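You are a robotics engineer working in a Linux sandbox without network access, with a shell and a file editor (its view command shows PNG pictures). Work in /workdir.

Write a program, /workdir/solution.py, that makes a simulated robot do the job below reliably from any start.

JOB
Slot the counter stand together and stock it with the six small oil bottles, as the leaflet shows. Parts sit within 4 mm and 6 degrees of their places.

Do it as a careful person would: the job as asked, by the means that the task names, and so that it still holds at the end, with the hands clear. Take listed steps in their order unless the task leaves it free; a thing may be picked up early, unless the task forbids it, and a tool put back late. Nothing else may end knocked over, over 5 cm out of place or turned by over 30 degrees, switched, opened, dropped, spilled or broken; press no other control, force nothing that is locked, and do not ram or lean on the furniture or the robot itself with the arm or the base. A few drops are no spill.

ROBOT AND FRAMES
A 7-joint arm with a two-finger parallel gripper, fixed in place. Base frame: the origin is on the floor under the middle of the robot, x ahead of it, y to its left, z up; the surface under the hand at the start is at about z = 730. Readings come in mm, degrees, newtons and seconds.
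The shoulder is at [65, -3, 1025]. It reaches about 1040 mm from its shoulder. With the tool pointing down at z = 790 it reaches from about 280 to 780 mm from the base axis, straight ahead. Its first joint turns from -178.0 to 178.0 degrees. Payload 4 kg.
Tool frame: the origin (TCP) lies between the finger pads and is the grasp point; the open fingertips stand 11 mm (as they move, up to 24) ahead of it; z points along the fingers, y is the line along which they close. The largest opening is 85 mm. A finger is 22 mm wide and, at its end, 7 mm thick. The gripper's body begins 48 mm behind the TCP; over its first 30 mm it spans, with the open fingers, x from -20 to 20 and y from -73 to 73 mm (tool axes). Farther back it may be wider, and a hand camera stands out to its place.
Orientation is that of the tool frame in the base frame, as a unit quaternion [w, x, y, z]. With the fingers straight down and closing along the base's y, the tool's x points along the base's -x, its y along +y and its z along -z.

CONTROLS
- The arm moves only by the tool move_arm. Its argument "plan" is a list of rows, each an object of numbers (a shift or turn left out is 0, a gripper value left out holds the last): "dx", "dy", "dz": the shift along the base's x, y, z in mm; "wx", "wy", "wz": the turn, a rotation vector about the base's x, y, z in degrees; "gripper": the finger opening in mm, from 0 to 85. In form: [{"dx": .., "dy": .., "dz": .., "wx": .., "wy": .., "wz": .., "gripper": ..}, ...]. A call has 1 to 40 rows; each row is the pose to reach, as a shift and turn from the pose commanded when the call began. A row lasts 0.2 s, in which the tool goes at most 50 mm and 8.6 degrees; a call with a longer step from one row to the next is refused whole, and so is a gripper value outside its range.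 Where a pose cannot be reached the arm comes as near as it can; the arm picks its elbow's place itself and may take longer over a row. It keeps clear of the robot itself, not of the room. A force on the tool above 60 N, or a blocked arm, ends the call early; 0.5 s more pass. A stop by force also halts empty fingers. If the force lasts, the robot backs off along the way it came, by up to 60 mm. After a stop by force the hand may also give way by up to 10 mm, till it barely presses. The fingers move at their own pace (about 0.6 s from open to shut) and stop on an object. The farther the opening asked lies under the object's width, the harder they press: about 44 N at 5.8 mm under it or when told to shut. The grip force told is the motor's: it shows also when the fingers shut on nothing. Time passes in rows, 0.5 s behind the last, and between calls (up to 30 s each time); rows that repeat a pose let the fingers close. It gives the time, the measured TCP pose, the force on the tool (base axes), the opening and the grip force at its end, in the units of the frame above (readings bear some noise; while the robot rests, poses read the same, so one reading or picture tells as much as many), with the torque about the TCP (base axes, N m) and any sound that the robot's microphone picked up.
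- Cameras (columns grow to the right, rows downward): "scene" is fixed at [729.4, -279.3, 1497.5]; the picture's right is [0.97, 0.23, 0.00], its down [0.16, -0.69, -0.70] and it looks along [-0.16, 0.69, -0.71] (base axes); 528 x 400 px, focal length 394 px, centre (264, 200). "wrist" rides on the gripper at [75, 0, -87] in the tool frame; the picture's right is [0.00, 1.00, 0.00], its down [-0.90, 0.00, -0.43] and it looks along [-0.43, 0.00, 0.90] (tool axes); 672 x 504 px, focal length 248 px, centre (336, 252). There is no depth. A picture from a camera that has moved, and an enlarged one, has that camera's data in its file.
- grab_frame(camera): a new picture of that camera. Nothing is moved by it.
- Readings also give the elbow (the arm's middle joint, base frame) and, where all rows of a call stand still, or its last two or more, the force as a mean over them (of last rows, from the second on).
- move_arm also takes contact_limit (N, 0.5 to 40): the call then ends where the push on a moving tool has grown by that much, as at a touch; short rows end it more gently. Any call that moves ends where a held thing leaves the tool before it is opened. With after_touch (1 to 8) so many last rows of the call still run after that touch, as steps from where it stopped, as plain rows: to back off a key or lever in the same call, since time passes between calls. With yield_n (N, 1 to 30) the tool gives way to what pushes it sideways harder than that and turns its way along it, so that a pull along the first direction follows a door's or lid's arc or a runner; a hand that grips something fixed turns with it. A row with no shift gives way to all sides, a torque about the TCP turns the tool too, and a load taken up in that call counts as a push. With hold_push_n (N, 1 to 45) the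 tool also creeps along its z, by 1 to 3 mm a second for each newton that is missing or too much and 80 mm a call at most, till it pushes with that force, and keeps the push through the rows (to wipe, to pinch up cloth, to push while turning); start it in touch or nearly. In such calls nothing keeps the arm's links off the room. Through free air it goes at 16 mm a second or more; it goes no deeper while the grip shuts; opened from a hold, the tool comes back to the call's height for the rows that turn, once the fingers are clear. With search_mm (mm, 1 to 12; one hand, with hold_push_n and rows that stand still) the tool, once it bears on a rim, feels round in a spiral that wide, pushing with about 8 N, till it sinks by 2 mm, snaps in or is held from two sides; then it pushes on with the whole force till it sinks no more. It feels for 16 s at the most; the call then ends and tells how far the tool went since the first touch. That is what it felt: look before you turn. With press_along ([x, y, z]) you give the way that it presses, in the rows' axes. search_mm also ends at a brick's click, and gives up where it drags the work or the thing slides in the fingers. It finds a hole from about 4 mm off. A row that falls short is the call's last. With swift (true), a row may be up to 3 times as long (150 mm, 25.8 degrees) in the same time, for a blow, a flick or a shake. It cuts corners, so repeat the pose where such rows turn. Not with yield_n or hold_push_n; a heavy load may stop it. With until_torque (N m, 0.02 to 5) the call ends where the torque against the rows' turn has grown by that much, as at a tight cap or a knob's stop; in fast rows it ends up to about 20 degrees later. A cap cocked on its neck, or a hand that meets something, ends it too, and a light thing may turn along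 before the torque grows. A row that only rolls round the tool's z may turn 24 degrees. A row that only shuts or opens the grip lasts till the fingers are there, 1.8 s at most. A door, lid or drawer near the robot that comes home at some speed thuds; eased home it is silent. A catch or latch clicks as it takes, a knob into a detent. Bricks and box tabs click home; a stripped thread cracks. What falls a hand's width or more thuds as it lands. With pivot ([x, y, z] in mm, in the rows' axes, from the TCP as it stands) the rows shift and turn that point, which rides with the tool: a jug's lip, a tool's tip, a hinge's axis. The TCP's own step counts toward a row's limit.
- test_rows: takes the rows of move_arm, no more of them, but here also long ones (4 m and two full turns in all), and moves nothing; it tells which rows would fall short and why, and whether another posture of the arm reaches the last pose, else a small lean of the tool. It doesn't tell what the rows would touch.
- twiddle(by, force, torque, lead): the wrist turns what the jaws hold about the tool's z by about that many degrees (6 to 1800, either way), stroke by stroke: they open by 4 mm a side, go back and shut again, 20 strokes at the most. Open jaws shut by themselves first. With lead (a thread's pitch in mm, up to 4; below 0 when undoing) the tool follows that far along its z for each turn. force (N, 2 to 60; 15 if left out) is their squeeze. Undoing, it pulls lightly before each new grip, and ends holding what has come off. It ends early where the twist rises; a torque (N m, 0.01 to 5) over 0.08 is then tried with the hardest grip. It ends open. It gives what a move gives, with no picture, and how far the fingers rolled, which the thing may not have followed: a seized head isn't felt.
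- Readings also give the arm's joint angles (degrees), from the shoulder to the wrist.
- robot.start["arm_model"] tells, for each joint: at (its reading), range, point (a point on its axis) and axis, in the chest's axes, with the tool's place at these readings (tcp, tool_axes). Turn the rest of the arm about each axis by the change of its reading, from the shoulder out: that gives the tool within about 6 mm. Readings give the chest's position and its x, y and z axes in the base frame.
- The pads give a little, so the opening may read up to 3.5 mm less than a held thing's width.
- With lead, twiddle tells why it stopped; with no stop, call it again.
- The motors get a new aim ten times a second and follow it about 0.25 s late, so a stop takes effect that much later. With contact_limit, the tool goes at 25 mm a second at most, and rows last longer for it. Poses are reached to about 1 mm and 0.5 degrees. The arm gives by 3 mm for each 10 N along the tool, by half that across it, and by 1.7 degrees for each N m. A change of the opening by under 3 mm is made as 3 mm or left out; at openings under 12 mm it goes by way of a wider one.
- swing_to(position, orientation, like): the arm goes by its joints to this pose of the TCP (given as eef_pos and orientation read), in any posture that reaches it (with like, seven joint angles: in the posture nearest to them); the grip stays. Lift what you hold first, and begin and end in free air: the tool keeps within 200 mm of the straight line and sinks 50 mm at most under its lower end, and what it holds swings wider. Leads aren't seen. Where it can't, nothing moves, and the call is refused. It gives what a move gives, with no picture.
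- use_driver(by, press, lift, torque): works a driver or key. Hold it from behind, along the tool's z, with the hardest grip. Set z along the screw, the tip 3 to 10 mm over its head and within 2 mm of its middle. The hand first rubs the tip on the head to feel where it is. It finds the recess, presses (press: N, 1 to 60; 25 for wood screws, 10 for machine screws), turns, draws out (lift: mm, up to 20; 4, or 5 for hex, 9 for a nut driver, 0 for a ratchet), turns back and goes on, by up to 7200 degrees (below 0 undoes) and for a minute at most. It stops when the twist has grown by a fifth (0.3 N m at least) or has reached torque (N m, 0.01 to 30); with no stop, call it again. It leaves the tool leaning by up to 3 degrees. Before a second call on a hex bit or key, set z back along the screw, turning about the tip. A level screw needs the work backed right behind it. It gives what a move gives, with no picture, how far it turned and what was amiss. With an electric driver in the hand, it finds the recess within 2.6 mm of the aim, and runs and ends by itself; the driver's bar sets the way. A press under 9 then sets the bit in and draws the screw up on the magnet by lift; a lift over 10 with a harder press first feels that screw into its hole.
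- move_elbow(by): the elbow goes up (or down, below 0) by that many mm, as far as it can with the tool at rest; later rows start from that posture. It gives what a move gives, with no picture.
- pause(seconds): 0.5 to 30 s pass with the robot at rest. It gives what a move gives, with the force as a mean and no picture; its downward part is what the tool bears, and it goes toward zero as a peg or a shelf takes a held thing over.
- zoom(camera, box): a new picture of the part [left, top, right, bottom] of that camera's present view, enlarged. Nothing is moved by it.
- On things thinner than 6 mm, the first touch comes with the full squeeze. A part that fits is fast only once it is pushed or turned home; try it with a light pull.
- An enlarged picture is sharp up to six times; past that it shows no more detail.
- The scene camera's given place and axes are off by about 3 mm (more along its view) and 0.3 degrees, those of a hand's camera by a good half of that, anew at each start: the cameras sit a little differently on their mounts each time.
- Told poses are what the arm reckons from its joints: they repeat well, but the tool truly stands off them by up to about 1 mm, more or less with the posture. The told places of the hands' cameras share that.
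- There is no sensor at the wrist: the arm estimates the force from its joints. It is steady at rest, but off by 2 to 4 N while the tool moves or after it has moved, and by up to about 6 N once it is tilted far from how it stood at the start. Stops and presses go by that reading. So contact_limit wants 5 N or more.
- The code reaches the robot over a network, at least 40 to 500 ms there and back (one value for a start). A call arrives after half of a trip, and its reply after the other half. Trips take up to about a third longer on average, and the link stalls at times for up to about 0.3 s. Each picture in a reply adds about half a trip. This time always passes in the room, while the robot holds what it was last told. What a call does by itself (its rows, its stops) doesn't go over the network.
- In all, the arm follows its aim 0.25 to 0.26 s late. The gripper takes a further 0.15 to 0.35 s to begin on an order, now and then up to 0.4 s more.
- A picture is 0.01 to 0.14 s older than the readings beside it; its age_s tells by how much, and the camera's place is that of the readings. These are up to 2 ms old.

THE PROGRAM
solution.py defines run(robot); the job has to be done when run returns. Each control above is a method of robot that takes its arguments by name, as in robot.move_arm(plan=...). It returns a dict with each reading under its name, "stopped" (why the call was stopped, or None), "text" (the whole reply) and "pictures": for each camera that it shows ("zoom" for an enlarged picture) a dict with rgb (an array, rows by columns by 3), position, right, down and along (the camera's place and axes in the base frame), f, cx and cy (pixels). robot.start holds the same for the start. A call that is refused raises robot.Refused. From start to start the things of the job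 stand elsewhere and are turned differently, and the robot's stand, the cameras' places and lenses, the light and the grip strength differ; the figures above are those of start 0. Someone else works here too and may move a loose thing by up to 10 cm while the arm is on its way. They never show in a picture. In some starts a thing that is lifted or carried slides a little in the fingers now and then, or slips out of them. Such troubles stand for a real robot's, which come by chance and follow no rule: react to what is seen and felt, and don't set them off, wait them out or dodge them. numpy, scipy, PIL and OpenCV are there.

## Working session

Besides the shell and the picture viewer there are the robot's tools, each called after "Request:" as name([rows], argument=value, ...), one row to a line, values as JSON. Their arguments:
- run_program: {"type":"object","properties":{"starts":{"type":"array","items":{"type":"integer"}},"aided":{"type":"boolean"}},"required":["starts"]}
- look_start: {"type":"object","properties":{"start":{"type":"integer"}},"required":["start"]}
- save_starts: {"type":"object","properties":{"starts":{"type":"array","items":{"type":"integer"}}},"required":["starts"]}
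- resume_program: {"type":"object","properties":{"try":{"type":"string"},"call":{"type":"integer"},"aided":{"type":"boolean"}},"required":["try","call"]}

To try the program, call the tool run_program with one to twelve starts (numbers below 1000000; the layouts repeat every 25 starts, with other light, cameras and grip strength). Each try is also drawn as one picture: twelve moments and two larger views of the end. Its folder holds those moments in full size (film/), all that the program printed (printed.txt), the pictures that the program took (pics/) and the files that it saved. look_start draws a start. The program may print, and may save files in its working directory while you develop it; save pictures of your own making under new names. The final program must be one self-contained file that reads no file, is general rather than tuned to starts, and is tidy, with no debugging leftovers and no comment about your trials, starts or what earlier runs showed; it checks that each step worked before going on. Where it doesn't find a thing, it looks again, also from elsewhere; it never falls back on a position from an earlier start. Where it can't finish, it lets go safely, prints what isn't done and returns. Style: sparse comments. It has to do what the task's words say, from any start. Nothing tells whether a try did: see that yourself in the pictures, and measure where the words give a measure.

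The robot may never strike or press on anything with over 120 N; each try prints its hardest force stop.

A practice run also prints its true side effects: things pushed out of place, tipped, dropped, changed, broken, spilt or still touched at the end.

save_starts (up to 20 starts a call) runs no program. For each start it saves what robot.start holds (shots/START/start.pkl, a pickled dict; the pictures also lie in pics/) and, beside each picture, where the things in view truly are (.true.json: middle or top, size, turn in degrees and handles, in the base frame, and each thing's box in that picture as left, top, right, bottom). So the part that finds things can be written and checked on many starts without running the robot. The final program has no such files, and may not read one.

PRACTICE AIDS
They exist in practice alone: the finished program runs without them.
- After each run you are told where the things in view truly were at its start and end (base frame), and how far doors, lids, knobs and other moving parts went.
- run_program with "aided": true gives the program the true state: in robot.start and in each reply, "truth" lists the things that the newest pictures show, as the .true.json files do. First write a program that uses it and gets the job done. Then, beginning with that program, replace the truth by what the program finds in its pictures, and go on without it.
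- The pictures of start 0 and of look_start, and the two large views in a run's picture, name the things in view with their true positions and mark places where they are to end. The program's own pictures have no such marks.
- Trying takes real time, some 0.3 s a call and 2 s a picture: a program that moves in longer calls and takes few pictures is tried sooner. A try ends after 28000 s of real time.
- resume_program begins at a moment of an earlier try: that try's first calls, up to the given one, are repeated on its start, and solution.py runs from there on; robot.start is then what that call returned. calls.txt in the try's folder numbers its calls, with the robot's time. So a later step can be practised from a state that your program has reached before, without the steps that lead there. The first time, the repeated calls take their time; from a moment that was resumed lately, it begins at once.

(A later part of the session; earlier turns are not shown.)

```bash
cd /workdir; ls; ls dev; wc -l dev/[a-g]_*.py; cat dev/sum.sh; cat dev/lg.sh
```

```text
dev
pics
runs
shots
solution.py
start0
tab.py
a_geom.py
b_shapes.py
base.py
build.py
c_vision.py
d_arm.py
e_plan.py
exp.py
f_site.py
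g_job.py
hd.py
lg.sh
lib.py
mkres.py
mont.py
p_A.py
p_B.py
p_brace.py
p_drop.py
p_mon.py
p_resume.py
p_sing.py
p_state.py
p_three.py
p_x1.py
p_x2.py
sum.sh
t_cal.py
t_cal2.py
t_col.py
t_det.py
t_fit.py
t_flow.py
t_plan.py
t_tumble.py
tr.py
util.py
vw.py
x_motion0.py
z_dbg.py
   66 dev/a_geom.py
  254 dev/b_shapes.py
  340 dev/c_vision.py
  197 dev/d_arm.py
  203 dev/e_plan.py
  355 dev/f_site.py
  583 dev/g_job.py
 1998 total
#!/bin/bash
/workdir/dev/lg.sh $1 "${2:-X DROP|X GIVE|TROUBLE|stage (drag|end|aside|lodged)|examined|AMISS|restand}" 260 | python3 -c "
import sys,re
for l in sys.stdin:
    if 'TROUBLE dropped' in l: continue
    l=re.sub(r'examined ([a-z ]+) \[(.*?)\]',lambda m:'EX '+m[1]+' '+str(max(map(float,m[2].split()))),l.strip())
    l=re.sub(r'(\d{2,})\.\d+',r'\1',l.replace('array','').replace('np.float64',''))
    print(l[:${3:-120}])"
#!/bin/bash
# lg.sh RUN [grep -E pattern]
for f in /workdir/runs/$1*/log.txt; do echo "== $f"; grep -v ' miss ' $f | grep -E "${2:-.}" | sed 's/  */ /g; s/\[ /[/g; s/ \]/]/g' | cut -c1-${3:-150}; done
```

```bash
cd /workdir; cat dev/g_job.py
```

```text
# ---------------------------------------------------------------- seating a part

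class Descent:
    """Brings the held part down into its seat. The joints are snug, so a part stays where it is let go."""

    def __init__(self, site, seat, place):
        self.site, self.arm, self.seat = site, site.arm, seat
        self.target = site.target(seat)
        self.turn = nearest_turn(seat.shape, site.base @ self.target, place)

    def tool(self, x=0., y=0., z=0., pitch=0.):
        return self.site.base @ self.target @ frame(x, y, z, 0, pitch) @ self.turn @ inv(self.site.load.pose)

    def place(self):
        """The part's pose in the stand."""
        return inv(self.site.base) @ self.site.carried().pose @ inv(self.turn)

    def offset(self):
        return (inv(self.target) @ self.place())[:3, 3]

    def sight(self):
        if not self.site.sight_held(True):
            raise Trouble(f'the {self.seat.shape.name} is not seen in the fingers')

    def ease(self, top, bottom, radius, aside, pitch):
        arm, seat = self.arm, self.seat
        limit, lag = (8, 3.5) if seat.shape is PANEL or seat.shape.rounds else (12, 5.5)
        poses = [self.tool(aside + x, y, z, pitch * np.clip((z - seat.ledge + 4) / 2.5, 0, 1))
                 for x, y, z in seat.way_down(top, bottom, radius)]
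        for k in range(0, len(poses), 20):
            stopped = arm.follow(poses[k:k + 20], contact_limit=limit)
            log('    eased', radius, self.offset(), 'lag', round(arm.pose[2, 3] - arm.aim[2, 3], 1), arm.force, bool(stopped))  #dbg
            if stopped or arm.pose[2, 3] > arm.aim[2, 3] + lag:
                return

    def lower(self, bottom, enough, aside=0., pitch=0.):
        """Down toward a height, again in other circles after a catch; tells whether it got low enough."""
        seat, arm = self.seat, self.arm
        for radius in (1.4, 2., 1.4, 2.6, 1.4, 3.2):
            top = min(self.offset()[2], seat.depth) + 3
            arm.feel(self.tool(aside, 0, top, pitch), 3)
            self.ease(top, bottom, radius, aside, pitch)
            if self.offset()[2] < enough:
                return True
            arm.follow([shifted(arm.pose, z=.5)])
            log('  CAUGHT', seat.shape.name, self.offset())  #dbg
            self.sight()
            if self.offset()[2] < enough:
                return True
        return False

    def push(self):
        shape = self.seat.shape
        self.arm.feel(self.tool(z=-12), 1.5, 6 if shape.rounds else 10 if shape is PANEL else 15)
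        log('  pushed', self.site.deviation(self.seat, self.site.carried().pose), self.arm.force, self.arm.reply['torque'])  #dbg
        if self.offset()[2] < -6:
            raise Trouble(f'the {shape.name} has missed its seat')
        if shape in BOARDS and self.offset()[2] > 2.8:
            self.slide()

    def slide(self):
        """Work a board that is in at one end to and fro under a press, till its other notch takes."""
        for x in (0, 3, 5, 7, 0, -3, -5, -7, 0, 6, 9, 0, -6, -9, 0):
            self.arm.feel(self.tool(x, 0, -1), .7, 20)
            log('    slid', x, self.offset(), self.arm.force)  #dbg
            if self.offset()[2] < 2.3:
                self.arm.feel(self.tool(z=-8), 1.5, 15)
                return

    def sweep(self):
        """Bring the brace down aslant, which draws both loose panels to their stops and so under its notches."""
        arm, ledge = self.arm, self.seat.ledge
        self.target = shifted(self.target, -self.target[0, 3])
        if not self.lower(ledge + 14, ledge + 19, 7):
            return
        for x, z, limit in ((-3.4, ledge + .5, 14), (-3.4, ledge - 3, 14), (-6.3, ledge - 2.5, 14), (-1.5, ledge - 4, 14),
                            (-1.5, -5, 18)):
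            stopped = arm.feel(self.tool(x, 0, z), .7, limit)
            log('    swept', self.offset(), arm.force, stopped)  #dbg
        arm.press_to(self.tool(.5, 0, self.offset()[2] - 5), 25)
        log('    centred', self.offset(), arm.force)  #dbg

    def run(self, lodged, go):
        """Seat the part; gives the pose in the stand that it was brought to."""
        seat, arm, board = self.seat, self.arm, self.seat.shape in BOARDS
        if not lodged:
            self.site.travel(self.tool(y=-seat.dodge, z=seat.depth + 20))
            self.sight()
            self.site.sight_stand()
        ends = apply(inv(self.target) @ self.place(), [(-SPAN, 0, 0), (SPAN, 0, 0)])[:, 2]
        log('  ends', ends) if lodged else 0  #dbg
        if board and ends.max() < seat.ledge - 2.5:
            self.push()
        else:
            if lodged and board:
                arm.feel(self.tool(self.offset()[0], 0, seat.depth - 6), 1.5, 20)
            if seat.shape is BRACE:
                self.sweep()
            elif self.lower(0, seat.ledge - 3 if board else 4, pitch=board * lodged * (-1) ** go):
                self.push()
        if self.offset()[2] > seat.depth - 4:
            raise Trouble(f'the {seat.shape.name} does not go in')
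        if seat.shape is SIGN and self.offset()[2] < 4:
            self.site.overdraw = np.clip(self.site.overdraw - .8 * lodged * self.target[0, 3], -7, 7)
            arm.press_to(self.tool(self.site.overdraw - self.target[0, 3], 0, -6), 25)
            log('  squared', self.place()[:3, 3] - seat.pose[:3, 3], arm.force)  #dbg
        return self.place()


# ---------------------------------------------------------------- the job

PATIENCE = 12
UP = np.array([0., 0., 200.])


class Job(Site):
    """Picks, carries and seats the parts, and sets right what goes amiss."""

    def __init__(self, robot):
        super().__init__(robot)
        self.grip = self.origin = self.doubted = None
        self.overdraw = 0.
        self.tries, self.failed = collections.Counter(), collections.Counter()
        self.chance = np.random.default_rng(0)

    def trespass(self, points):
        """How far points come, low down, over ground beyond the kit, where unknown things may stand."""
        known = cv2.convexHull(np.vstack([self.ground, SHOULDER[:2]]).astype(np.float32))
        low = [p for p in points if p[2] < OVERHEAD + 60]
        return max([0.] + [30 - cv2.pointPolygonTest(known, tuple(map(float, p[:2])), True) for p in low])

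    def best_pose(self, poses, grip, rise, things):
        """Of some poses of a part, the one that suits a grip best, with its cost."""
        wrist = apply(grip.tool, [(0, 0, -100), (0, 0, -200), (0, 0, -300)])
        costs = [strain(pose, grip, rise) + self.trespass(apply(pose, wrist)) / 40 for pose in poses]
        best = np.inf, None
        for k in np.argsort(costs)[:24]:
            if costs[k] >= best[0]:
                break
            free = room(poses[k], grip, things)
            if free > 1.2 and costs[k] + (12 - free) / 5 < best[0]:
                best = costs[k] + (12 - free) / 5, poses[k]
        return best

    def plan(self, thing, ways, places, rise, others):
        """The grip, the part's pose and the place that go best together, or None."""
        least, best = np.inf, None
        for grip in ways:
            cost = grip.cost + 1.5 * self.failed[grip]
            if cost < least:
                taking, pose = self.best_pose([thing.pose @ turn for turn in turns(thing.shape)], grip, 25, others)
                if cost + taking < least:
                    setting, place = self.best_pose(places, grip, rise, others) if places else (0, pose)
                    if cost + taking + setting < least:
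                        least, best = cost + taking + setting, (grip, pose, place)
        log('  plan', round(least, 1)) if best else 0  #dbg
        return best

    def free_places(self, thing, rolls, keep):
        """Poses, rolled about its x, at which a part may be set down among the kit, off the things to keep free."""
        def cells(points):
            return np.round((points[:, :2] - self.base[:2, 3]) / 5 + 200).astype(np.int32).clip(0, 399)
        shape, rated = thing.shape, []
        clear = cv2.fillConvexPoly(np.zeros((400, 400), np.uint8), cells(self.ground), 1)
        for other in self.surroundings(thing) + keep:
            cv2.fillConvexPoly(clear, cv2.convexHull(cells(other.points())), 0)
        clear = 5 * ndimage.distance_transform_edt(clear).T
        for spot in self.chance.permutation(np.argwhere(clear > 20))[:2000]:
            pose = frame(*(self.base[:2, 3] + 5 * (spot - 200)), 0, self.chance.uniform(0, 360))
            pose = pose @ twist((0, 0, 0, self.chance.choice(rolls), 0, 0))
            pose = pose @ frame(*-shape.middle, yaw=90 if shape.rounds else 0)
            least = clear[tuple(cells(apply(pose, shape.wire)).T)].min()
            if least > 15:
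                far = max(norm(pose[:2, 3] - SHOULDER[:2]) - 560, 0) / 5 + norm(pose[:2, 3] - thing.pose[:2, 3]) / 20
                rated.append((min(least, 70 if shape.rounds else 40) - far, pose))
        return [on_floor(shape, pose, TABLE) for _, pose in ranked(rated)[:150]]

    def end_places(self, thing):
        """Poses of a board on end in a rack's wide slot, its top edge toward the robot."""
        places, shape = [], thing.shape
        for rack, bar, turn in itertools.product(self.racks, (-35, 35), turns(shape)):
            slot = rack.pose @ frame(bar, RACK_SLOTS[PANEL], RACKED - TABLE)
            slot = slot @ frame(yaw=0 if (inv(slot) @ frame(*SHOULDER))[0, 3] > 0 else 180)
            place = slot @ frame(-shape.middle[2], 0, BOARD_END, pitch=90) @ turn
            if all(gap(shape, place, other.shape, other.pose) > 12 for other in self.screens(thing)):
                places.append(place)
        return places

    def to_seat(self, thing, seat, others):
        """The stage and plan that bring a part straight into its seat, or None."""
        shape, firm = thing.shape, [grip for grip in grips(thing.shape) if grip.firm]
        best = self.lodged(seat, thing.pose) and self.plan(thing, firm, None, 0, others)
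        if best:
            return 'lodged', *best
        if thing.pose[2, 2] > .85 and not blocked(thing, UP, [t for t in others if t.shape not in (FOOT, RACK)]):
            best = self.plan(thing, firm, [self.base @ seat.pose @ turn for turn in turns(shape)], seat.depth + 14, others)
            return best and ('seat', *best)

    def to_table(self, thing, keep=()):
        """The stage and plan that set a part down elsewhere, upright or a step nearer to that; or None."""
        def stages():
            if self.racks and shape in BOARDS and abs(thing.pose[2, 1]) > .7:
                yield 'end', self.end_places(thing)
            for rolls in ((0,), (-50, 50) if shape is SHELF else (-90, 90)):
                yield 'aside', self.free_places(thing, rolls, list(keep))

        shape = thing.shape
        for stage, places in () if blocked(thing, UP, self.screens(thing)) else stages():
            best = places and self.plan(thing, grips(shape), places, 25, self.surroundings(thing))
            if best:
                return stage, *best

    def obstacle(self, thing, seat):
        """A loose part that keeps another from going to its seat, if there is one."""
        spots, others = [thing.middle(), (self.base @ seat.pose)[:3, 3]], self.surroundings(thing)
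        near = sorted((t for t in self.loose if t is not thing and t.shape is not PANEL),
                      key=lambda t: min(norm(t.points() - spot, axis=1).min() for spot in spots))[:4]
        for gone in itertools.chain(*(itertools.combinations(near, n) for n in (1, 2))):
            if self.to_seat(thing, seat, [t for t in others if t not in gone]):
                return gone[0]

    def plan_drag(self, thing):
        """How to draw a part to where it can be gripped, or else at least nearer; never off the known ground."""
        shape, others, options = thing.shape, self.surroundings(thing), []

        def inland(part):
            return cv2.pointPolygonTest(self.ground, tuple(map(float, part.middle()[:2])), True)

        @functools.lru_cache(None)
        def outcome(angle, length):
            pull = apply(frame(yaw=angle), (length, 0, 0))
            end = Thing(shape, shifted(thing.pose, *pull))
            if inland(end) < min(inland(thing), 20) or length > 15 and blocked(thing, pull, others):
                return np.inf, pull
            free = min(gap(shape, end.pose, t.shape, t.pose, 40) for t in others)
            return (abs(norm(end.middle()[:2] - SHOULDER[:2]) - 480) / 4 + self.trespass(end.middle()[None]) - free
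                    + 30 * self.chance.random()), pull

        for grip, angles, press in drags(thing):
            cost = strain(thing.pose, grip, 25)
            if cost < np.inf and room(thing.pose, grip, others) > 1.2:
                for angle, length in itertools.product(angles, (15, 45, 75, 105, 145)):
                    worth, pull = outcome(angle, length)
                    options.append((worth + 5 * cost, grip, pull, press))
        best, judged = None, set()
        for cost, grip, pull, press in sorted(options, key=lambda option: option[0]):
            way = [shifted(thing.pose, *(pull * t)) for t in (.25, .5, .75, 1)]
            if cost < np.inf and tuple(pull) not in judged and all(self.best_pose([T], grip, 25, others)[1] is not None
                                                                   for T in way):
                judged.add(tuple(pull))
                best = best or (grip, pull, press)
                end = Thing(shape, way[-1])
                if not blocked(end, UP, self.screens(thing)) and self.plan(end, grips(shape), None, 0, others):
                    return grip, pull, press
        if not best:
            raise Trouble(f'there is no way to hold the {shape.name}')
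        return best

    def drag(self, thing):
        arm, (grip, pull, press) = self.arm, self.plan_drag(thing)
        log('stage drag', thing.shape.name, pull, press, 'lean', round(np.degrees(np.arccos(-(thing.pose @ grip.tool)[2, 2]))))  #dbg
        self.straighten()
        arm.fingers(0)
        tool = thing.pose @ grip.tool
        self.travel(within_reach(shifted(tool, z=30)))
        if arm.feel(shifted(tool, z=-press), 2.5, 6) == bool(press):
            log('  touched', arm.pose[:3, 3] - tool[:3, 3], arm.force)  #dbg
            arm.go(shifted(arm.aim, z=-press / 5))
            log('  pressed', arm.force)  #dbg
            arm.feel(shifted(arm.aim, *pull), 3, 20)
            log('  dragged', arm.pose[:3, 3] - tool[:3, 3], arm.force)  #dbg
            thing.pose = shifted(thing.pose, *(arm.pose - tool)[:2, 3])
        arm.go(shifted(arm.aim, z=30), 9)
        self.look_again(thing)

    def plan_pull(self):
        """How to draw the foot within reach: the edge to take, the tool's pose, the shift and what is in the way."""
        options = []
        for (side, half), drift in itertools.product(((90, 95), (270, 95), (0, 125), (180, 125)), (0, -.2, .2)):
            rim = self.base @ frame(yaw=side) @ frame(half)
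            tool = max((rim @ tool_at(24, 0, 21, 0, lean) for lean in (20, 28, 36, 44)), key=lambda T: min(slack(T), 15))
            pulls = (rim[:3, :3] @ (-length, drift * length, 0) for length in range(10, 200, 8))
            pull = next((pull for pull in pulls if workable(shifted(self.base, *pull), 8)), None)
            if pull is None:
                continue
            swept = ([(FOOT, shifted(self.base, *(pull * t))) for t in (.3, .6, 1)]
                     + [(body(85), shifted(tool, *(pull * t))) for t in (0, .5, 1)])
            gaps = {t: min(gap(*moved, t.shape, t.pose, 10.) for moved in swept) for t in self.loose + self.racks}
            hit = [t for t in gaps if gaps[t] < 2]
            light = [t for t in hit if t.shape is SHELF or t.shape.rounds]
            cost = norm(pull) + 20 * abs(drift) - 5 * min(gaps.values(), default=10) + 999 * len(hit) - 900 * len(light)
            options.append((-cost, (rim, tool, pull, light)))
        if not options:
            raise Trouble('the stand is out of reach')
        log('pull', *ranked(options)[0][1][2:], ranked(options)[0][0])  #dbg
        return ranked(options)[0][1]

    def draw_near(self):
        """Pull the foot toward the robot by its far edge, if the back of the stand would be out of reach."""
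        arm = self.arm
        for _ in range(5):
            if workable(self.base, 3):
                return
            rim, tool, pull, in_the_way = self.plan_pull()
            choice = in_the_way and self.to_table(in_the_way[0], [Thing(FOOT, shifted(self.base, *pull))])
            if choice:
                self.handle(in_the_way[0], None, *choice)
                continue
            self.straighten()
            arm.fingers(85)
            self.travel(shifted(tool, z=50))
            if self.sight_foot([self.picture()], 6) and not arm.feel(tool, 5):
                arm.feel(shifted(tool, *(pull - 14 * rim[:3, 0])), 5, 25)
                self.base = shifted(self.base, *((arm.pose - tool)[:2, 3] + 14 * rim[:2, 0]))
                arm.go(shifted(arm.aim, *(10 * rim[:3, 0])), 5)
            if in_the_way:
                self.take_stock()
            self.inspect()

    def holding(self):
        return -4.5 < self.arm.width - self.grip.width < 2.5

    def pick(self, thing, grip):
        shape, arm = thing.shape, self.arm

        def tool(back=0.):
            return thing.pose @ frame(*(grip.away * back)) @ grip.tool

        log('pick', shape.name, grip.tool[:3, 3], 'lean', round(np.degrees(np.arccos(-tool()[2, 2]))), 'firm' * grip.firm, posture(tool()).round())  #dbg
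        self.doubted = thing
        arm.fingers(grip.opening)
        self.travel(within_reach(tool(1)))
        if not self.sight(thing, [self.picture(thing.points())], 8):
            raise Trouble(f'the {shape.name} is not where it was')
        arm.go(tool(.88))
        self.grip = grip
        arm.feel(tool(), 4, 6)
        if norm((arm.pose - tool())[:3, 3]) < 3.5 and (self.sight(thing, self.close_up(thing), 3) or not grip.firm):
            if norm(untwist(inv(tool()) @ arm.pose)) > 1.5:
                arm.feel(tool(), 2)
            arm.fingers(0)
            log('  width', arm.width, arm.force, arm.reply['grasp_force'])  #dbg
            if self.holding():
                self.note_rack(thing)
                self.loose.remove(thing)
                self.load, self.doubted = Thing(shape, inv(arm.pose) @ thing.pose), None
                return
        self.failed[grip] += 1
        self.release()
        raise Trouble(f'the {shape.name} was not gripped')

    def lift(self):
        """Draw the part up along the fingers' pads."""
        arm = self.arm
        up = (0, 0, 1) - arm.aim[2, 1] * arm.aim[:3, 1]
        if arm.feel(shifted(arm.aim, *(24 * up / norm(up))), 5, 15):
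            raise Trouble(f'the {self.load.shape.name} is caught')

    def release(self):
        arm, grip = self.arm, self.grip
        arm.fingers(grip.opening)
        self.load = None
        away = (arm.aim @ inv(grip.tool))[:3, :3] @ grip.away
        arm.go(shifted(arm.aim, *(away * (36 / norm(away) if grip.firm else 1.2))), 9)

    def set_down(self, place):
        """Lower the held part onto a place, feeling for a slot there; tells whether it came all the way down."""
        arm = self.arm
        self.travel(shifted(place, z=36) @ inv(self.load.pose))
        self.sight_held(self.grip.firm)
        for aside in (0, 1, -1, 2, -2, 3.5, -3.5):
            tool = place @ frame(y=aside) @ inv(self.load.pose)
            arm.feel(shifted(tool, z=16), 3)
            arm.feel(shifted(tool, z=-10), 1.5, 6)
            log('  set down', aside, arm.pose[:3, 3] - tool[:3, 3], arm.force)  #dbg
            if arm.pose[2, 3] < tool[2, 3] + 6:
                return True
            arm.go(shifted(arm.aim, z=5))
        return False

    def lean_over(self):
        """Tip a board that stands on end away from the hand, so that it comes to rest on its slot's rim."""
        arm, board = self.arm, self.carried()
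        normal = board.pose[:3, 1] * np.sign(board.pose[:3, 1] @ arm.pose[:3, 2])
        pivot = board.middle() - (0, 0, BOARD_END - 6)

        def tipped(angle):
            return twist(np.r_[pivot, angle * np.cross((0, 0, 1), normal)]) @ frame(*-pivot)

        arm.follow([shifted(tipped(angle), z=.6) @ arm.pose for angle in range(2, 17, 2)], contact_limit=8)
        return Thing(board.shape, tipped(21) @ board.pose)

    def put_back(self):
        """Set the held part down where it came from, or else on what is below it."""
        arm, down = self.arm, False
        with contextlib.suppress(Trouble):
            down = self.origin is not None and not arm.feel(shifted(arm.aim, z=30), 5, 15) and self.set_down(self.origin)
        if not down:
            arm.feel(shifted(arm.aim, z=TABLE - 5 - self.carried().points()[:, 2].min()), 2.5, 6)
        thing = self.carried()
        self.release()
        return thing

    def review(self, seats, sides=(0,)):
        """Measure the stand, and count parts as loose that are not in the gaps of their seats; tells if none is."""
        empty, well = self.inspect(sides), True
        log('  lean', [round(float(self.lean(s)), 1) for s in PANELS if s in self.placed], built_truth(self))  #dbg
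        for seat in seats:
            pose = self.base @ self.placed[seat]
            if seat in empty or not self.lodged(seat, pose):
                log('  AMISS', seat.shape.name, seat in empty, self.deviation(seat, pose))  #dbg
                del self.placed[seat]
                self.loose.append(Thing(seat.shape, pose))
                well = False
        return well

    def movable(self):
        """The parts in the stand that no later part holds down."""
        placed = [seat for seat in STEPS if seat in self.placed]
        return [seat for seat in placed if seat in STEPS[5:] or seat is placed[-1] or placed[-1] in PANELS]

    def pending(self):
        """The first seat that is empty, or whose part does not sit right and can still be seen to."""
        return next((seat for seat in STEPS if seat not in self.placed
                     or seat in self.movable() and not self.seated(seat) and self.tries[seat] < 7), None)

    def askew(self, seat):
        """Whether the panels should be set upright before a part goes into this seat."""
        if seat in (*PANELS, None) or STEPS[-1] in self.placed or self.tries[seat, 'plumb'] > 2:
            return False
        left, right = self.lean(LEFT), self.lean(RIGHT)
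        if seat.shape is BRACE and (seat not in self.placed or self.placed[seat][2, 3] > seat.pose[2, 3] + seat.ledge - 3):
            return False
        if seat.shape is SIGN:
            return abs(left - right) > .45 or abs(left) > 1.5
        return not seat.shape.rounds and (abs(left - right) > 1 or abs(left) > 1.5)

    def plumb(self, panel, shifts):
        """Take a panel by the top of its tall post and draw that to these distances from upright."""
        arm, thing = self.arm, Thing(PANEL, self.base @ self.placed[panel])
        best = self.plan(thing, POST_GRIPS, None, 0, self.surroundings(panel))
        if not best:
            return
        grip = self.grip = best[0]
        tool = thing.pose @ grip.tool
        self.travel(shifted(tool, z=40))
        self.sight_stand()
        if not arm.feel(self.base @ self.placed[panel] @ grip.tool, 5, 6):
            arm.fingers(0)
            for x in shifts if self.holding() else ():
                arm.press_to(self.base @ shifted(panel.pose, x, 0, -4) @ grip.tool, 20)
                log('  plumbed', x, (inv(self.base) @ arm.pose @ inv(grip.tool))[:3, 3] - panel.pose[:3, 3], arm.force)  #dbg
                self.placed[panel] = panel.pose
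        self.release()

    def square_up(self):
        """Set both panels upright. A left one that leans in comes out only when the right one pushes it."""
        left = self.lean(LEFT)
        self.straighten()
        pushing = left > .7 and STEPS[2] in self.placed
        if pushing or abs(self.lean(RIGHT)) > .2:
            self.plumb(RIGHT, (-min(7 + 3.4 * left, 14), 0) if pushing else (0,))
            self.inspect()
        if abs(self.lean(LEFT)) > .2:
            self.plumb(LEFT, (0,))

    def advance(self, seat):
        """Take a part for this seat one stage on."""
        def distance(thing):
            whim = 60 * max(self.tries[seat] - 4, 0) * self.chance.random()
            return norm(thing.middle() - near) + whim - 999 * self.lodged(seat, thing.pose)

        near = next((t.middle() for t in self.loose if seat is LEFT and t.shape is BRACE),
                    apply(self.base @ seat.pose, seat.shape.middle))
        if seat in self.placed:
            self.loose.append(Thing(seat.shape, self.base @ self.placed.pop(seat)))
        thing = min((t for t in self.loose if t.shape is seat.shape), key=distance, default=None)
        if not thing:
            raise Trouble(f'the {seat.shape.name} was not found')
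        if self.doubted and self.doubted.overlaps(thing):
            self.doubted = None
            return self.look_again(thing)
        snap(self)  #dbg
        choice = self.to_seat(thing, seat, self.surroundings(thing))
        if not choice:
            thing = self.obstacle(thing, seat) or thing
            choice = self.to_table(thing)
        if choice:
            self.handle(thing, seat, *choice)
        else:
            self.drag(thing)

    def handle(self, thing, seat, stage, grip, pose, place):
        """Pick a part up and take it to its seat, or to a place on the way there."""
        log('stage', stage, thing.shape.name, self.tries[seat])  #dbg
        thing.pose, self.origin = pose, None
        self.straighten()
        self.pick(thing, grip)
        if stage != 'lodged':
            self.lift()
            self.origin = thing.pose
        if stage in ('seat', 'lodged'):
            self.placed[seat] = Descent(self, seat, place).run(stage == 'lodged', self.tries[seat])
            self.release()
            if not self.review([seat]):
                raise Trouble(f'the {seat.shape.name} is not in its place')
            return
        if not self.set_down(place):
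            raise Trouble(f'the {thing.shape.name} could not be set down')
        thing = self.lean_over() if stage == 'end' else settled(self.carried())
        self.release()
        self.loose.append(thing)
        if thing.pose[2, 2] < .99:
            self.look_again(thing)

    def look_again(self, thing):
        self.straighten()
        self.travel(station(480, bearing(thing.pose), 1090))
        self.loose.remove(thing)
        self.loose += filter(None, [self.examine(thing)])

    def let_go(self):
        """Empty the hand and take it out of the way; notes where a part that it held may be."""
        if self.load:
            thing = self.carried()
            try:
                self.arm.rest()
                if self.holding():
                    thing = self.put_back()
            finally:
                self.load = None
                self.loose.append(thing)
            tell(self)  #dbg
        self.straighten()

    def work(self):
        """Go through the steps till a last look finds all well; gives what went amiss last otherwise."""
        self.straighten()
        self.find_foot()
        self.take_stock()
        amiss, sure = None, True
        while max(self.tries.values(), default=0) < PATIENCE:
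            seat = self.pending()
            try:
                if not sure:
                    self.tries[seat, 'look'] += 1
                    self.let_go()
                    self.take_stock()
                    sure = self.review(self.movable(), (-90, 0, 90))
                elif self.askew(seat):
                    self.tries[seat, 'plumb'] += 1
                    self.square_up()
                    sure = self.review(self.movable())
                elif seat:
                    self.tries[seat] += 1
                    self.draw_near()
                    self.advance(seat)
                else:
                    sure = self.review(self.movable(), (-90, 0, 90))
                    if not self.pending():
                        return None
            except (Trouble, self.robot.Refused) as trouble:
                log('TROUBLE', trouble, self.load and (self.load.shape.name, self.carried().middle()))  #dbg
                amiss, sure = trouble, False
        return amiss or 'a part does not stay in its place'


def run(robot):
    robot = Spy(robot)  #dbg
    job = Job(robot)
    try:
        amiss = job.work()
        if amiss:
            print('Stopped:', amiss)
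            job.let_go()
    except (Trouble, robot.Refused) as trouble:
        print('Stopped:', trouble)
    finally:  #dbg
        dump(job)  #dbg
    for name, count in collections.Counter(seat.shape.name for seat in STEPS if not job.seated(seat)).items():
        print(f'Not done: {count} x {name} not in place')
```

```bash
cd /workdir; cat dev/f_site.py
```

```text
# ---------------------------------------------------------------- the workplace

class Site:
    """What is known of the table and the stand, and the looks and moves that find it out."""

    def __init__(self, robot):
        self.robot, self.arm = robot, Arm(robot)
        self.wide = robot.start['pictures']['wrist']
        self.wood = table_tint(self.wide['rgb'])
        self.lens = np.eye(4)
        self.base = self.ground = self.load = None
        self.loose, self.racks, self.placed = [], [], {}

    def built(self, but=None):
        return [Thing(seat.shape, self.base @ pose) for seat, pose in self.placed.items() if seat is not but]

    def whole(self):
        return Shape.joined([(FOOT, np.eye(4))] + [(s.shape, T) for s, T in self.placed.items() if not s.shape.rounds])

    def surroundings(self, but=None):
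        stand = [] if self.base is None else [Thing(FOOT, self.base)] + self.built(but)
        return [thing for thing in self.loose + self.racks if thing is not but] + stand

    def screens(self, but=None):
        """What may hide a part from the camera."""
        return [t for t in self.surroundings(but) if t.shape not in (FOOT, RACK)]

    def carried(self):
        return Thing(self.load.shape, self.arm.pose @ self.load.pose)

    def target(self, seat):
        """A seat's pose in the stand, following the parts that bear it as they really stand."""
        x, y, z = seat.pose[:3, 3]
        if seat.shape.rounds:
            bearers = [(s, (x, y, z)) for s in self.placed if s.shape is SHELF and s.pose[1, 3] == y]
        else:
            bearers = [(s, (s.pose[0, 3], y, z + 15)) for s in PANELS if s in self.placed]
        if seat.shape is PANEL or not bearers:
            return seat.pose
        moves = np.array([apply(self.placed[s] @ inv(s.pose), p) - p for s, p in bearers])
        skew = np.degrees((moves[-1, 1] - moves[0, 1]) / (2 * SPAN))
        return shifted(seat.pose, *moves.mean(0)[:2]) @ frame(yaw=skew)

    def deviation(self, seat, pose):
        """How far a part at a pose is off a seat: a shift and a turn in the seat's axes."""
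        place = self.base @ self.target(seat)
        return untwist(inv(place) @ pose @ inv(nearest_turn(seat.shape, place, pose)))

    def lean(self, panel):
        """How many degrees a panel leans to the right."""
        return np.degrees(self.placed[panel][0, 2])

    def seated(self, seat):
        """Whether a part sits in its place; for the sign, the stand must be upright too."""
        if seat not in self.placed:
            return False
        off = np.abs(self.deviation(seat, self.base @ self.placed[seat]))
        shift, tilt = (3.8, 4.) if seat.shape.rounds else (3., 3.) if seat.shape is PANEL else (3.4, 2.)
        upright = seat.shape is not SIGN or abs(self.placed[seat][0, 3]) < 2.2
        return off[:3].max() < shift and off[4] < tilt and (off[3] < 5.5 or seat.shape is PANEL) and upright

    def lodged(self, seat, pose):
        """Whether a part stands in the gap that leads to its seat."""
        off = self.deviation(seat, pose)
        aside, tilt = (8, 16) if seat.shape in BOARDS else (5, 10)
        return abs(off[0]) < 13 and abs(off[1]) < aside and -5 < off[2] < seat.depth - 2 and norm(off[3:5]) < tilt

    def travel(self, goal):
        """Up, across and down: with an empty hand above everything, with a part no higher than need be."""
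        arm, points = self.arm, body(round(self.arm.width)).wire
        if self.load:
            points = np.vstack([points, self.load.points()])
        things, floor = self.surroundings(), TABLE + 32 if self.load else OVERHEAD
        line = [arm.aim] + (arc if twisted(arm.aim) or twisted(goal) else path)(arm.aim, goal, 25)
        rises = ndimage.maximum_filter1d([headroom(apply(T, points), things, floor, 22) for T in line], 3)
        z = np.array([T[2, 3] for T in line]) + rises
        z = z if self.load else z.clip(min(arm.aim[2, 3], goal[2, 3]))
        z = np.minimum(np.maximum.accumulate(z), np.maximum.accumulate(z[::-1])[::-1])
        z[0], z[-1] = max(z[0], arm.aim[2, 3]), max(z[-1], goal[2, 3])
        k = np.arange(len(z))
        z = (z - 25. * np.abs(k - k[:, None])).max(1)
        line = [shifted(T, z=height - T[2, 3]) for T, height in zip(line, z)]
        log('  arc', round(min(slack(within_reach(T)) for T in line)), posture(goal).round()) if twisted(arm.aim) or twisted(goal) else 0  #dbg
        near = shifted(goal, z=min(90., line[-1][2, 3] - goal[2, 3]))
        arm.run(path(arm.aim, line[0], 25) + line[1:] + path(line[-1], near, 25))
        if near[2, 3] > goal[2, 3] + .1 and arm.feel(goal, 15, 12):
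            raise Trouble('something is in the way')

    def straighten(self):
        """Rise, and take the posture with the elbow up."""
        arm = self.arm
        with contextlib.suppress(Trouble):
            arm.go(shifted(arm.aim, z=max(0., 1090 - arm.aim[2, 3])))
        if arm.pose[2, 3] < 1000:
            raise Trouble('the hand cannot rise')
        arm.fingers(30)
        goal = station(480, bearing(arm.aim), 1090)
        arm.swing(goal, posture(goal))

    def picture(self, around=None):
        """A wrist picture, enlarged around some points if these are given."""
        self.arm.rest()
        if around is None:
            picture = self.robot.grab_frame(camera='wrist')['pictures']['wrist']
        else:
            size = np.array(self.wide['rgb'].shape[1::-1])
            q = apply(inv(self.arm.pose @ MOUNT @ self.lens), around)
            pixels = q[:, :2] / np.maximum(q[:, 2:], 1) * self.wide['f'] + (self.wide['cx'], self.wide['cy'])
            low, high = (pixels.min(0) - 14).clip(0, size), (pixels.max(0) + 14).clip(0, size)
            span = np.ceil(np.clip(((high - low) / size).max(), .25, 1) * 168) / 168 * size
            corner = np.round((low + high - span) / 2).clip(0, size - span)
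            box = [int(round(v)) for v in (*corner, *(corner + span))]
            picture = self.robot.zoom(camera='wrist', box=box)['pictures']['zoom']
        view = View(picture, self.wood)
        self.arm.adopt(view.told @ inv(MOUNT))
        view.pose = view.told @ self.lens
        view.hand = [Thing(body(round(self.arm.width), False), self.arm.pose)]
        keep(self, view)  #dbg
        return view

    def tour(self, stations, around=None):
        views = []
        for pose in stations:
            self.travel(within_reach(pose))
            views.append(self.picture(around))
        return views

    def close_up(self, thing):
        """Enlarged pictures of a part that is between the fingers."""
        shape, camera = thing.shape, self.arm.pose @ MOUNT
        points = apply(thing.pose, shape.points)
        seen = apply(inv(camera), points)
        rows = seen[:, 1] / seen[:, 2]
        shown = (seen[:, 2] > 0) & (rows > -1) & (rows < .3)
        shown &= ~hidden(points, camera[:3, 3], thing.pose, shape.boxes, -1.3)
        if shown.sum() < 2:
            return [self.picture()]
        middle = (rows[shown].min() + rows[shown].max()) / 2
        halves = [shown] if shape.rounds else [shown & (rows < middle), shown & (rows >= middle)]
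        return [self.picture(points[half]) for half in halves]

    def detect(self, views, shape, z, around, count, earlier=()):
        """Up to `count` of a part that stands at height z or where it did before, and some doubtful ones."""
        search = Search(views, shape, self.screens())
        guesses = [t.pose for t in earlier if t.pose[2, 2] > .9999] + search.guesses(z, around, 600, count + 5)
        weighed = [search.weigh(guess, (10, 10, 0, 0, 0, 0 if shape.rounds else 4)) for guess in guesses]
        taken, found, doubtful = [t for t in self.surroundings() if t.shape is not RACK], [], []
        for merit, thing in ranked(weighed):
            merit += .25 * any(norm(thing.middle() - t.middle()) < 3 for t in earlier)
            if merit > .8 and not any(map(thing.overlaps, taken + found + doubtful)):
                log('  found' if len(found) < count and merit > 1.2 else '    weak', shape.name, round(merit, 2), thing.pose[:3, 3], round(yaw_of(thing.pose)), off(self, shape, thing.pose))  #dbg
                (found if len(found) < count and merit > 1.2 else doubtful).append(thing)
        return found, doubtful

    def examine(self, guess):
        """Look at a spot from several sides; gives the part that lies there in whatever pose, or None."""
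        shape, spot = guess.shape, guess.middle()
        radius, angle = norm(spot[:2] - SHOULDER[:2]), bearing(frame(*spot))
        stations = [station(max(radius + out, 380), angle + np.degrees(aside / radius), 1035, lean=lean)
                    for out, aside, lean in ((-40, -150, 20), (-170, 0, 25), (-40, 150, 20), (40, 0, 5))]
        views = self.tour(stations, np.vstack([guess.points(), spot + ring(shape.radii.max() + 15, 0, 8)]))
        search = Search(views, shape, self.surroundings() if shape is SHELF else self.screens())
        flip = twist(np.r_[shape.middle, 180, 0, 0]) @ frame(*-shape.middle)
        poses = [t.pose for t in [guess] + Hull(search, spot, 180, 3).guesses(2)]
        weighed = [search.weigh(pose @ turn, shape.leeway) for pose in poses for turn in (np.eye(4), flip)]
        if shape in BOARDS:
            weighed += [search.weigh(t.pose @ frame(x), shape.leeway) for _, t in ranked(weighed)[:2] for x in (-12, 12)]
        merit, thing = max(weighed, key=lambda w: w[0] + .1 * (shape is SHELF) * np.sign(w[1].pose[2, 2]))
        log('  examined', shape.name, np.array([w[0] for w in weighed]), thing.middle(), thing.pose[2, :3], off(self, shape, thing.pose))  #dbg
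        for v in views: mark(v, shape, thing.pose, search.others)  #dbg
        if merit > .82 and not any(thing.overlaps(t) for t in self.screens() if t.shape is shape):
            return settled(thing)

    def calibrate(self):
        """Find how the camera really sits on the hand, from views of the foot."""
        radius, angle = min(norm(self.base[:2, 3] - SHOULDER[:2]), 620), bearing(self.base)
        views = self.tour([station(radius + lean, angle, 1005, turn, lean)
                           for turn, lean in ((135, 0), (45, 0), (0, 25), (-45, 0), (-135, 0))],
                          Thing(FOOT, self.base).points())
        start, x = fit(views, FOOT, self.base, (10, 10, 0, 0, 0, 3))[0], np.zeros(9)

        def foot(x):
            return start @ frame(x[6], x[7], 0, x[8])

        def misses(x):
            return np.concatenate([(e.offsets(foot(x), e.view.told @ twist(x[:6])) - offset) * merit
                                   for e, offset, merit in found] + [x[:6] * (.3, .3, .3, 3, 3, 3)])

        for gate in (6, 4, 2, 1, .8):
            sets = [Edges(view, FOOT, foot(x), gate) for view in views]
            found = [(e, *e.match(foot(x), gate)) for e in sets if e.count]
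            x = least_squares(misses, x, loss='soft_l1', f_scale=.5).x
            for view in views:
                view.pose = view.told @ twist(x[:6])
        support = fit(views, FOOT, foot(x), (1, 1, 0, 0, 0, .3))[1]
        log('lens', x, support)  #dbg
        if support > .55:
            self.lens, self.base = twist(x[:6]), foot(x)
        return support > .55

    def find_foot(self):
        scene = self.robot.start['pictures']['scene']
        eye, along = np.array(scene['position']), np.array(scene['along'])
        angle = bearing(frame(*(eye + along * (TABLE - eye[2]) / along[2])))
        for shift in (0, -40, 40, 0):
            self.base = None
            views = self.tour([station(560, angle + shift + a, 1090, lean=15) for a in (20, -20)])
            self.wood = table_tint(np.vstack([view.rgb for view in views]))
            found, doubtful = self.detect(views, FOOT, TABLE, station(560, angle + shift, 0)[:2, 3], 1)
            for foot in (found + doubtful)[:1]:
                self.base = foot.pose
                if self.calibrate():
                    if abs(wrap(yaw_of(self.base) + 90 - bearing(self.base))) > 90:
                        self.base = self.base @ frame(yaw=180)
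                    return
        raise Trouble('the foot was not found')

    def find_stand(self, views):
        """Search for a stand that has been moved."""
        whole, rated = self.whole(), []
        for shape, T in [(FOOT, np.eye(4))] + [(s.shape, s.pose) for s in self.placed if not s.shape.rounds]:
            for pose in Search(views, shape, []).guesses(TABLE + T[2, 3], apply(self.base, T[:3, 3]), 220, 3):
                base = pose @ nearest_turn(shape, pose, self.base @ T) @ inv(T)
                if abs(wrap(yaw_of(base) - yaw_of(self.base))) < 90:
                    rated.append(fit(views, whole, base, (12, 12, 0, 0, 0, 4), rivals=2)[::-1])
        log('  restand', [(round(s, 2), *b[:2, 3].round()) for s, b in ranked(rated)])  #dbg
        if not rated or ranked(rated)[0][0] < .35:
            raise Trouble('the stand was not found again')
        self.base = ranked(rated)[0][1]

    def missing(self, shape):
        return sum(s.shape is shape and s not in self.placed for s in STEPS) - sum(t.shape is shape for t in self.loose)

    def take_stock(self):
        """Find the stand again, and all the parts that are not yet in it."""
        angle, views, earlier, doubtful = bearing(self.base), [], list(self.loose), []
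        for fan in ([(560, -34, 15), (700, -20, 32), (560, 0, 15), (700, 20, 32), (560, 34, 15)],
                    [(620, 50, 25), (420, 22, 10), (420, -22, 10), (620, -50, 25)]):
            views += self.tour([station(r, angle + a, 1090, lean=lean) for r, a, lean in fan])
            if not self.sight_foot(views, 8):
                self.find_stand(views)
            for shape in KIT:
                self.loose = [t for t in self.loose if t.shape is not shape]
                if self.missing(shape):
                    found, weak = self.detect(views, shape, RACKED if shape in RACK_SLOTS else TABLE, self.base[:2, 3],
                                              self.missing(shape), [t for t in earlier if t.shape is shape])
                    self.loose, doubtful = self.loose + found, weak[:1] + doubtful
            if not any(map(self.missing, KIT)):
                break
        for thing in self.loose:
            self.note_rack(thing)
        for shape in filter(self.missing, KIT):
            log('hunt', shape.name)  #dbg
            search = Search(views, shape, self.surroundings() if shape is SHELF else self.screens())
            guesses = Hull(search, self.base[:2, 3], 520, 6).guesses(4) + earlier + doubtful
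            guesses += [Thing(shape, self.base @ seat.pose @ frame(z=z)) for seat in STEPS for z in (2, seat.ledge)
                        if seat.shape is shape and seat not in self.placed]
            seen = []
            for _, guess in ranked([search.weigh(t.pose, shape.leeway) for t in guesses if t.shape is shape])[:5]:
                log('    guess', round(_, 2), guess.middle(), off(self, shape, guess.pose))  #dbg
                if self.missing(shape) and not any(guess.overlaps(t) for t in seen + self.screens() if t.shape is shape):
                    seen.append(guess)
                    self.loose += filter(None, [self.examine(guess)])
        if self.ground is None:
            points = np.vstack([t.points() for t in self.surroundings()])[:, :2]
            self.ground = cv2.convexHull(points.astype(np.float32))[:, 0]

    def note_rack(self, thing):
        """Place a rack by a part that stands in it; its y points toward the foot."""
        if thing.shape not in RACK_SLOTS or abs(thing.pose[2, 3] - RACKED) > .01:
            return
        pose = thing.pose @ frame(yaw=0 if (inv(thing.pose) @ self.base)[1, 3] > 0 else 180)
        rack = Thing(RACK, pose @ frame(0, -RACK_SLOTS[thing.shape], TABLE - RACKED))
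        apart = [norm(rack.middle() - other.middle()) for other in self.racks]
        if min(apart, default=np.inf) < 6:
            self.racks[np.argmin(apart)] = rack
        elif min(apart, default=np.inf) > 170 and len(self.racks) < 2:
            self.racks.append(rack)

    def sight(self, thing, views, spread):
        """Correct a loose part's place and heading from pictures; tells whether they show it."""
        shape = thing.shape
        turn = 0 if shape.rounds and thing.pose[2, 2] > .9 else spread / 2.5
        level = inv(thing.pose) @ frame(*thing.middle(), yaw_of(thing.pose))
        pose, support = fit(views, shape, thing.pose, (spread, spread, 0, 0, 0, turn), self.screens(thing), level)
        log('  sight', untwist(inv(thing.pose @ level) @ pose @ level), round(support, 2), off(self, shape, pose))  #dbg
        for v in views: mark(v, shape, pose, self.screens(thing))  #dbg
        if support > .6:
            thing.pose = pose
        return support > .6

    def sight_foot(self, views, spread):
        base, support = fit(views, FOOT, self.base, (spread, spread, 0, 0, 0, spread / 3), self.screens())
        log('  foot', untwist(inv(self.base) @ base), round(support, 2))  #dbg
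        if support > .5:
            self.base = base
        return support > .5

    def sight_stand(self):
        """Correct the stand's pose from a look past the hand."""
        whole, view = self.whole(), self.picture()
        screens = [t for t in self.screens() if t.shape.rounds] + ([self.carried()] if self.load else [])
        base, support = fit([view], whole, self.base, (5, 5, 0, 0, 0, 1.5), screens)
        log('  stand', untwist(inv(self.base) @ base), round(support, 2))  #dbg
        mark(view, whole, base, screens)  #dbg
        if support < .5:
            raise Trouble('the stand is not where it was')
        self.base = base

    def sight_held(self, firm):
        """See where the part sits in the fingers; tells whether it is seen there."""
        shape = self.load.shape
        views = self.close_up(self.carried())
        part, pads = self.carried().pose, inv(self.load.pose) @ frame(z=12)
        spread = 9, 1.5, 9, 2, 8, 2
        if firm:
            pads = frame(*pads[:3, 3])
            spread = ((0, 1.5, 9, 0, 0, 1) if shape in BOARDS else (.3, 1.5, 9, 1, 3, 0) if shape.rounds else
                      (2, 1.5, 9, 1, 6, 1))
        pose, support = fit(views, shape, part, spread, pivot=pads)
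        log('  in hand', untwist(inv(part @ pads) @ pose @ pads), round(support, 2), off(self, shape, pose))  #dbg
        for v in views: mark(v, shape, pose)  #dbg
        if support > .5:
            self.load.pose = inv(self.arm.pose) @ pose
        return support > .5

    def inspect(self, sides=(0,)):
        """Look at the stand from the front and measure where its parts sit; gives the seats that look empty."""
        stations = []
        for x in sides:
            options = [self.base @ tool_at(x, -back, z, 90, lean)
                       for back, z, lean in ((160, 290, 38), (110, 310, 28), (50, 340, 18), (20, 340, 8))]
            stations.append(max(options, key=lambda tool: min(slack(tool), 10)))
        views = self.tour(stations, np.vstack([t.points() for t in [Thing(FOOT, self.base)] + self.built()]))
        if not self.sight_foot(views, 6) and not self.sight_foot(views, 20):
            raise Trouble('the stand is not where it was')
        empty = []
        for seat in filter(self.placed.__contains__, STEPS):
            shape = seat.shape
            spread = ((1, 1.5, 5, 6, 1.5, .5) if shape is PANEL else (2, 1.5, 6, 2, 2, .5) if shape is SHELF else
                      (2, 2, 6, 3, 3, 0) if shape.rounds else (3, 1, 8, 1.5, 3, .3))
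            guesses = [self.target(seat)]
            if norm(self.deviation(seat, self.base @ self.placed[seat])[:3]) > 2:
                guesses.append(self.placed[seat])
            pose, support = max((fit(views, shape, self.base @ guess, spread, self.screens(seat), frame(z=6))
                                 for guess in guesses), key=lambda result: result[1])
            log('  sits', shape.name, untwist(inv(self.base @ seat.pose) @ pose), round(support, 2), off(self, shape, pose))  #dbg
            mark(views[0], shape, pose, self.screens(seat))  #dbg
            if support > .4:
                self.placed[seat] = inv(self.base) @ pose
            else:
                empty.append(seat)
        return empty
```

```bash
cd /workdir; ls runs | tail -8; for f in runs/042*; do echo $f; cat $f/printed.txt | tail -5; done; grep -n 'sits' runs/042*18*/log.txt | tail -30 | cut -c1-170
```

```text
039_start17
040_start13
042_start18
042_start19
042_start20
042_start21
042_start22
042_start39
runs/042_start18
['[124|615] TROUBLE the green bottle is not where it was None'] 14 done
views 162 time 1871.0 cpu 193 MB 403
Not done: 1 x side panel not in place
runs/042_start19
['[95|465] TROUBLE the green bottle is not where it was None'] 14 done
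views 133 time 1423.2 cpu 96 MB 398
runs/042_start20
[] 14 done
views 113 time 1094.5 cpu 89 MB 293
runs/042_start21
[] 14 done
views 108 time 1253.9 cpu 82 MB 291
runs/042_start22
[] 14 done
views 121 time 1242.4 cpu 85 MB 331
runs/042_start39
['[112|584] TROUBLE the green bottle is not where it was None'] 14 done
views 145 time 1394.4 cpu 108 MB 397
Not done: 1 x cross brace not in place
959:[152|731]   sits yellow bottle [-0.98  3.25 -2.17 -0.21 -0.11 -0.  ] 0.94 
960:[152|731]   sits yellow bottle [-0.25  4.71 -3.12 -0.28 -0.01  0.23] 0.93 
1003:[159|767]   sits side panel [ 3.07  0.11  0.41  0.13  0.06 -0.19] 0.85 
1004:[159|767]   sits side panel [ 3.09  0.29  0.28 -0.05  0.14  0.  ] 0.9 
1005:[159|767]   sits cross brace [-0.11  3.15  0.    0.    0.    0.03] 0.0 
1006:[159|767]   sits shelf [-0.22  3.08  0.01  0.78  0.05 -0.02] 0.94 
1007:[159|767]   sits shelf [-0.24  3.58 -0.66  0.53 -0.05 -0.07] 0.81 
1008:[159|767]   sits green rail [-0.41  3.51  0.14  0.17  0.15  0.04] 0.92 
1009:[159|767]   sits yellow rail [-0.24  3.4  -0.29  0.09 -0.33  0.05] 0.99 
1010:[159|767]   sits green bottle [-0.63  6.71 -2.98  0.16 -0.07 -0.  ] 0.88 
1011:[159|767]   sits green bottle [ 0.23  5.14 -1.86  0.17 -0.03  0.  ] 1.0 
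1012:[159|767]   sits green bottle [ 0.43  5.7  -1.64  0.08 -0.05 -0.  ] 0.88 
1013:[159|767]   sits yellow bottle [-0.54  3.8  -0.84  0.22  0.05 -0.  ] 0.97 
1014:[159|767]   sits yellow bottle [-0.8   3.44 -2.03 -0.26 -0.06 -0.  ] 0.96 
1015:[159|767]   sits yellow bottle [-0.03  4.86 -3.06 -0.42 -0.01  0.  ] 0.87 
1016:[159|767]   sits sign board [ 0.07  4.5  -0.21  0.6   0.01  0.07] 0.97 
1022:[162|776]   sits side panel [ 2.91  0.17  0.2   0.09  0.26 -0.15] 0.87 
1023:[162|776]   sits side panel [ 3.07  0.12  0.38 -0.1   0.16 -0.07] 0.88 
1024:[162|776]   sits cross brace [ 0.09  3.17  0.8  -0.03 -0.13  0.04] 0.8 
1025:[162|776]   sits shelf [-0.27  3.15  0.15  0.99 -0.07  0.  ] 0.94 
1026:[162|776]   sits shelf [-0.14  3.47 -0.31  0.17 -0.1  -0.05] 0.81 
1027:[162|776]   sits green rail [-0.43  3.56  0.16  0.24  0.1  -0.  ] 0.95 
1028:[162|776]   sits yellow rail [-0.25  3.33  0.12  0.14 -0.11  0.09] 0.99 
1029:[162|776]   sits green bottle [-0.3   4.71  0.96  0.84  0.19  0.  ] 0.78 
1030:[162|776]   sits green bottle [0.   4.11 1.13 0.87 0.07 0.  ] 0.75 
1031:[162|776]   sits green bottle [ 0.04  4.53  1.57  0.77 -0.2   0.  ] 0.68 
1032:[162|776]   sits yellow bottle [-0.49  3.42  0.83  0.31  0.22  0.  ] 0.94 
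1033:[162|776]   sits yellow bottle [-1.05  3.07  1.06  0.29  0.06  0.  ] 0.88 
1034:[162|776]   sits yellow bottle [-0.45  4.23  1.44  0.31 -0.29  0.  ] 0.84 
1035:[162|776]   sits sign board [ 0.02  4.33  0.05  0.71 -0.09 -0.04] 0.97 
```

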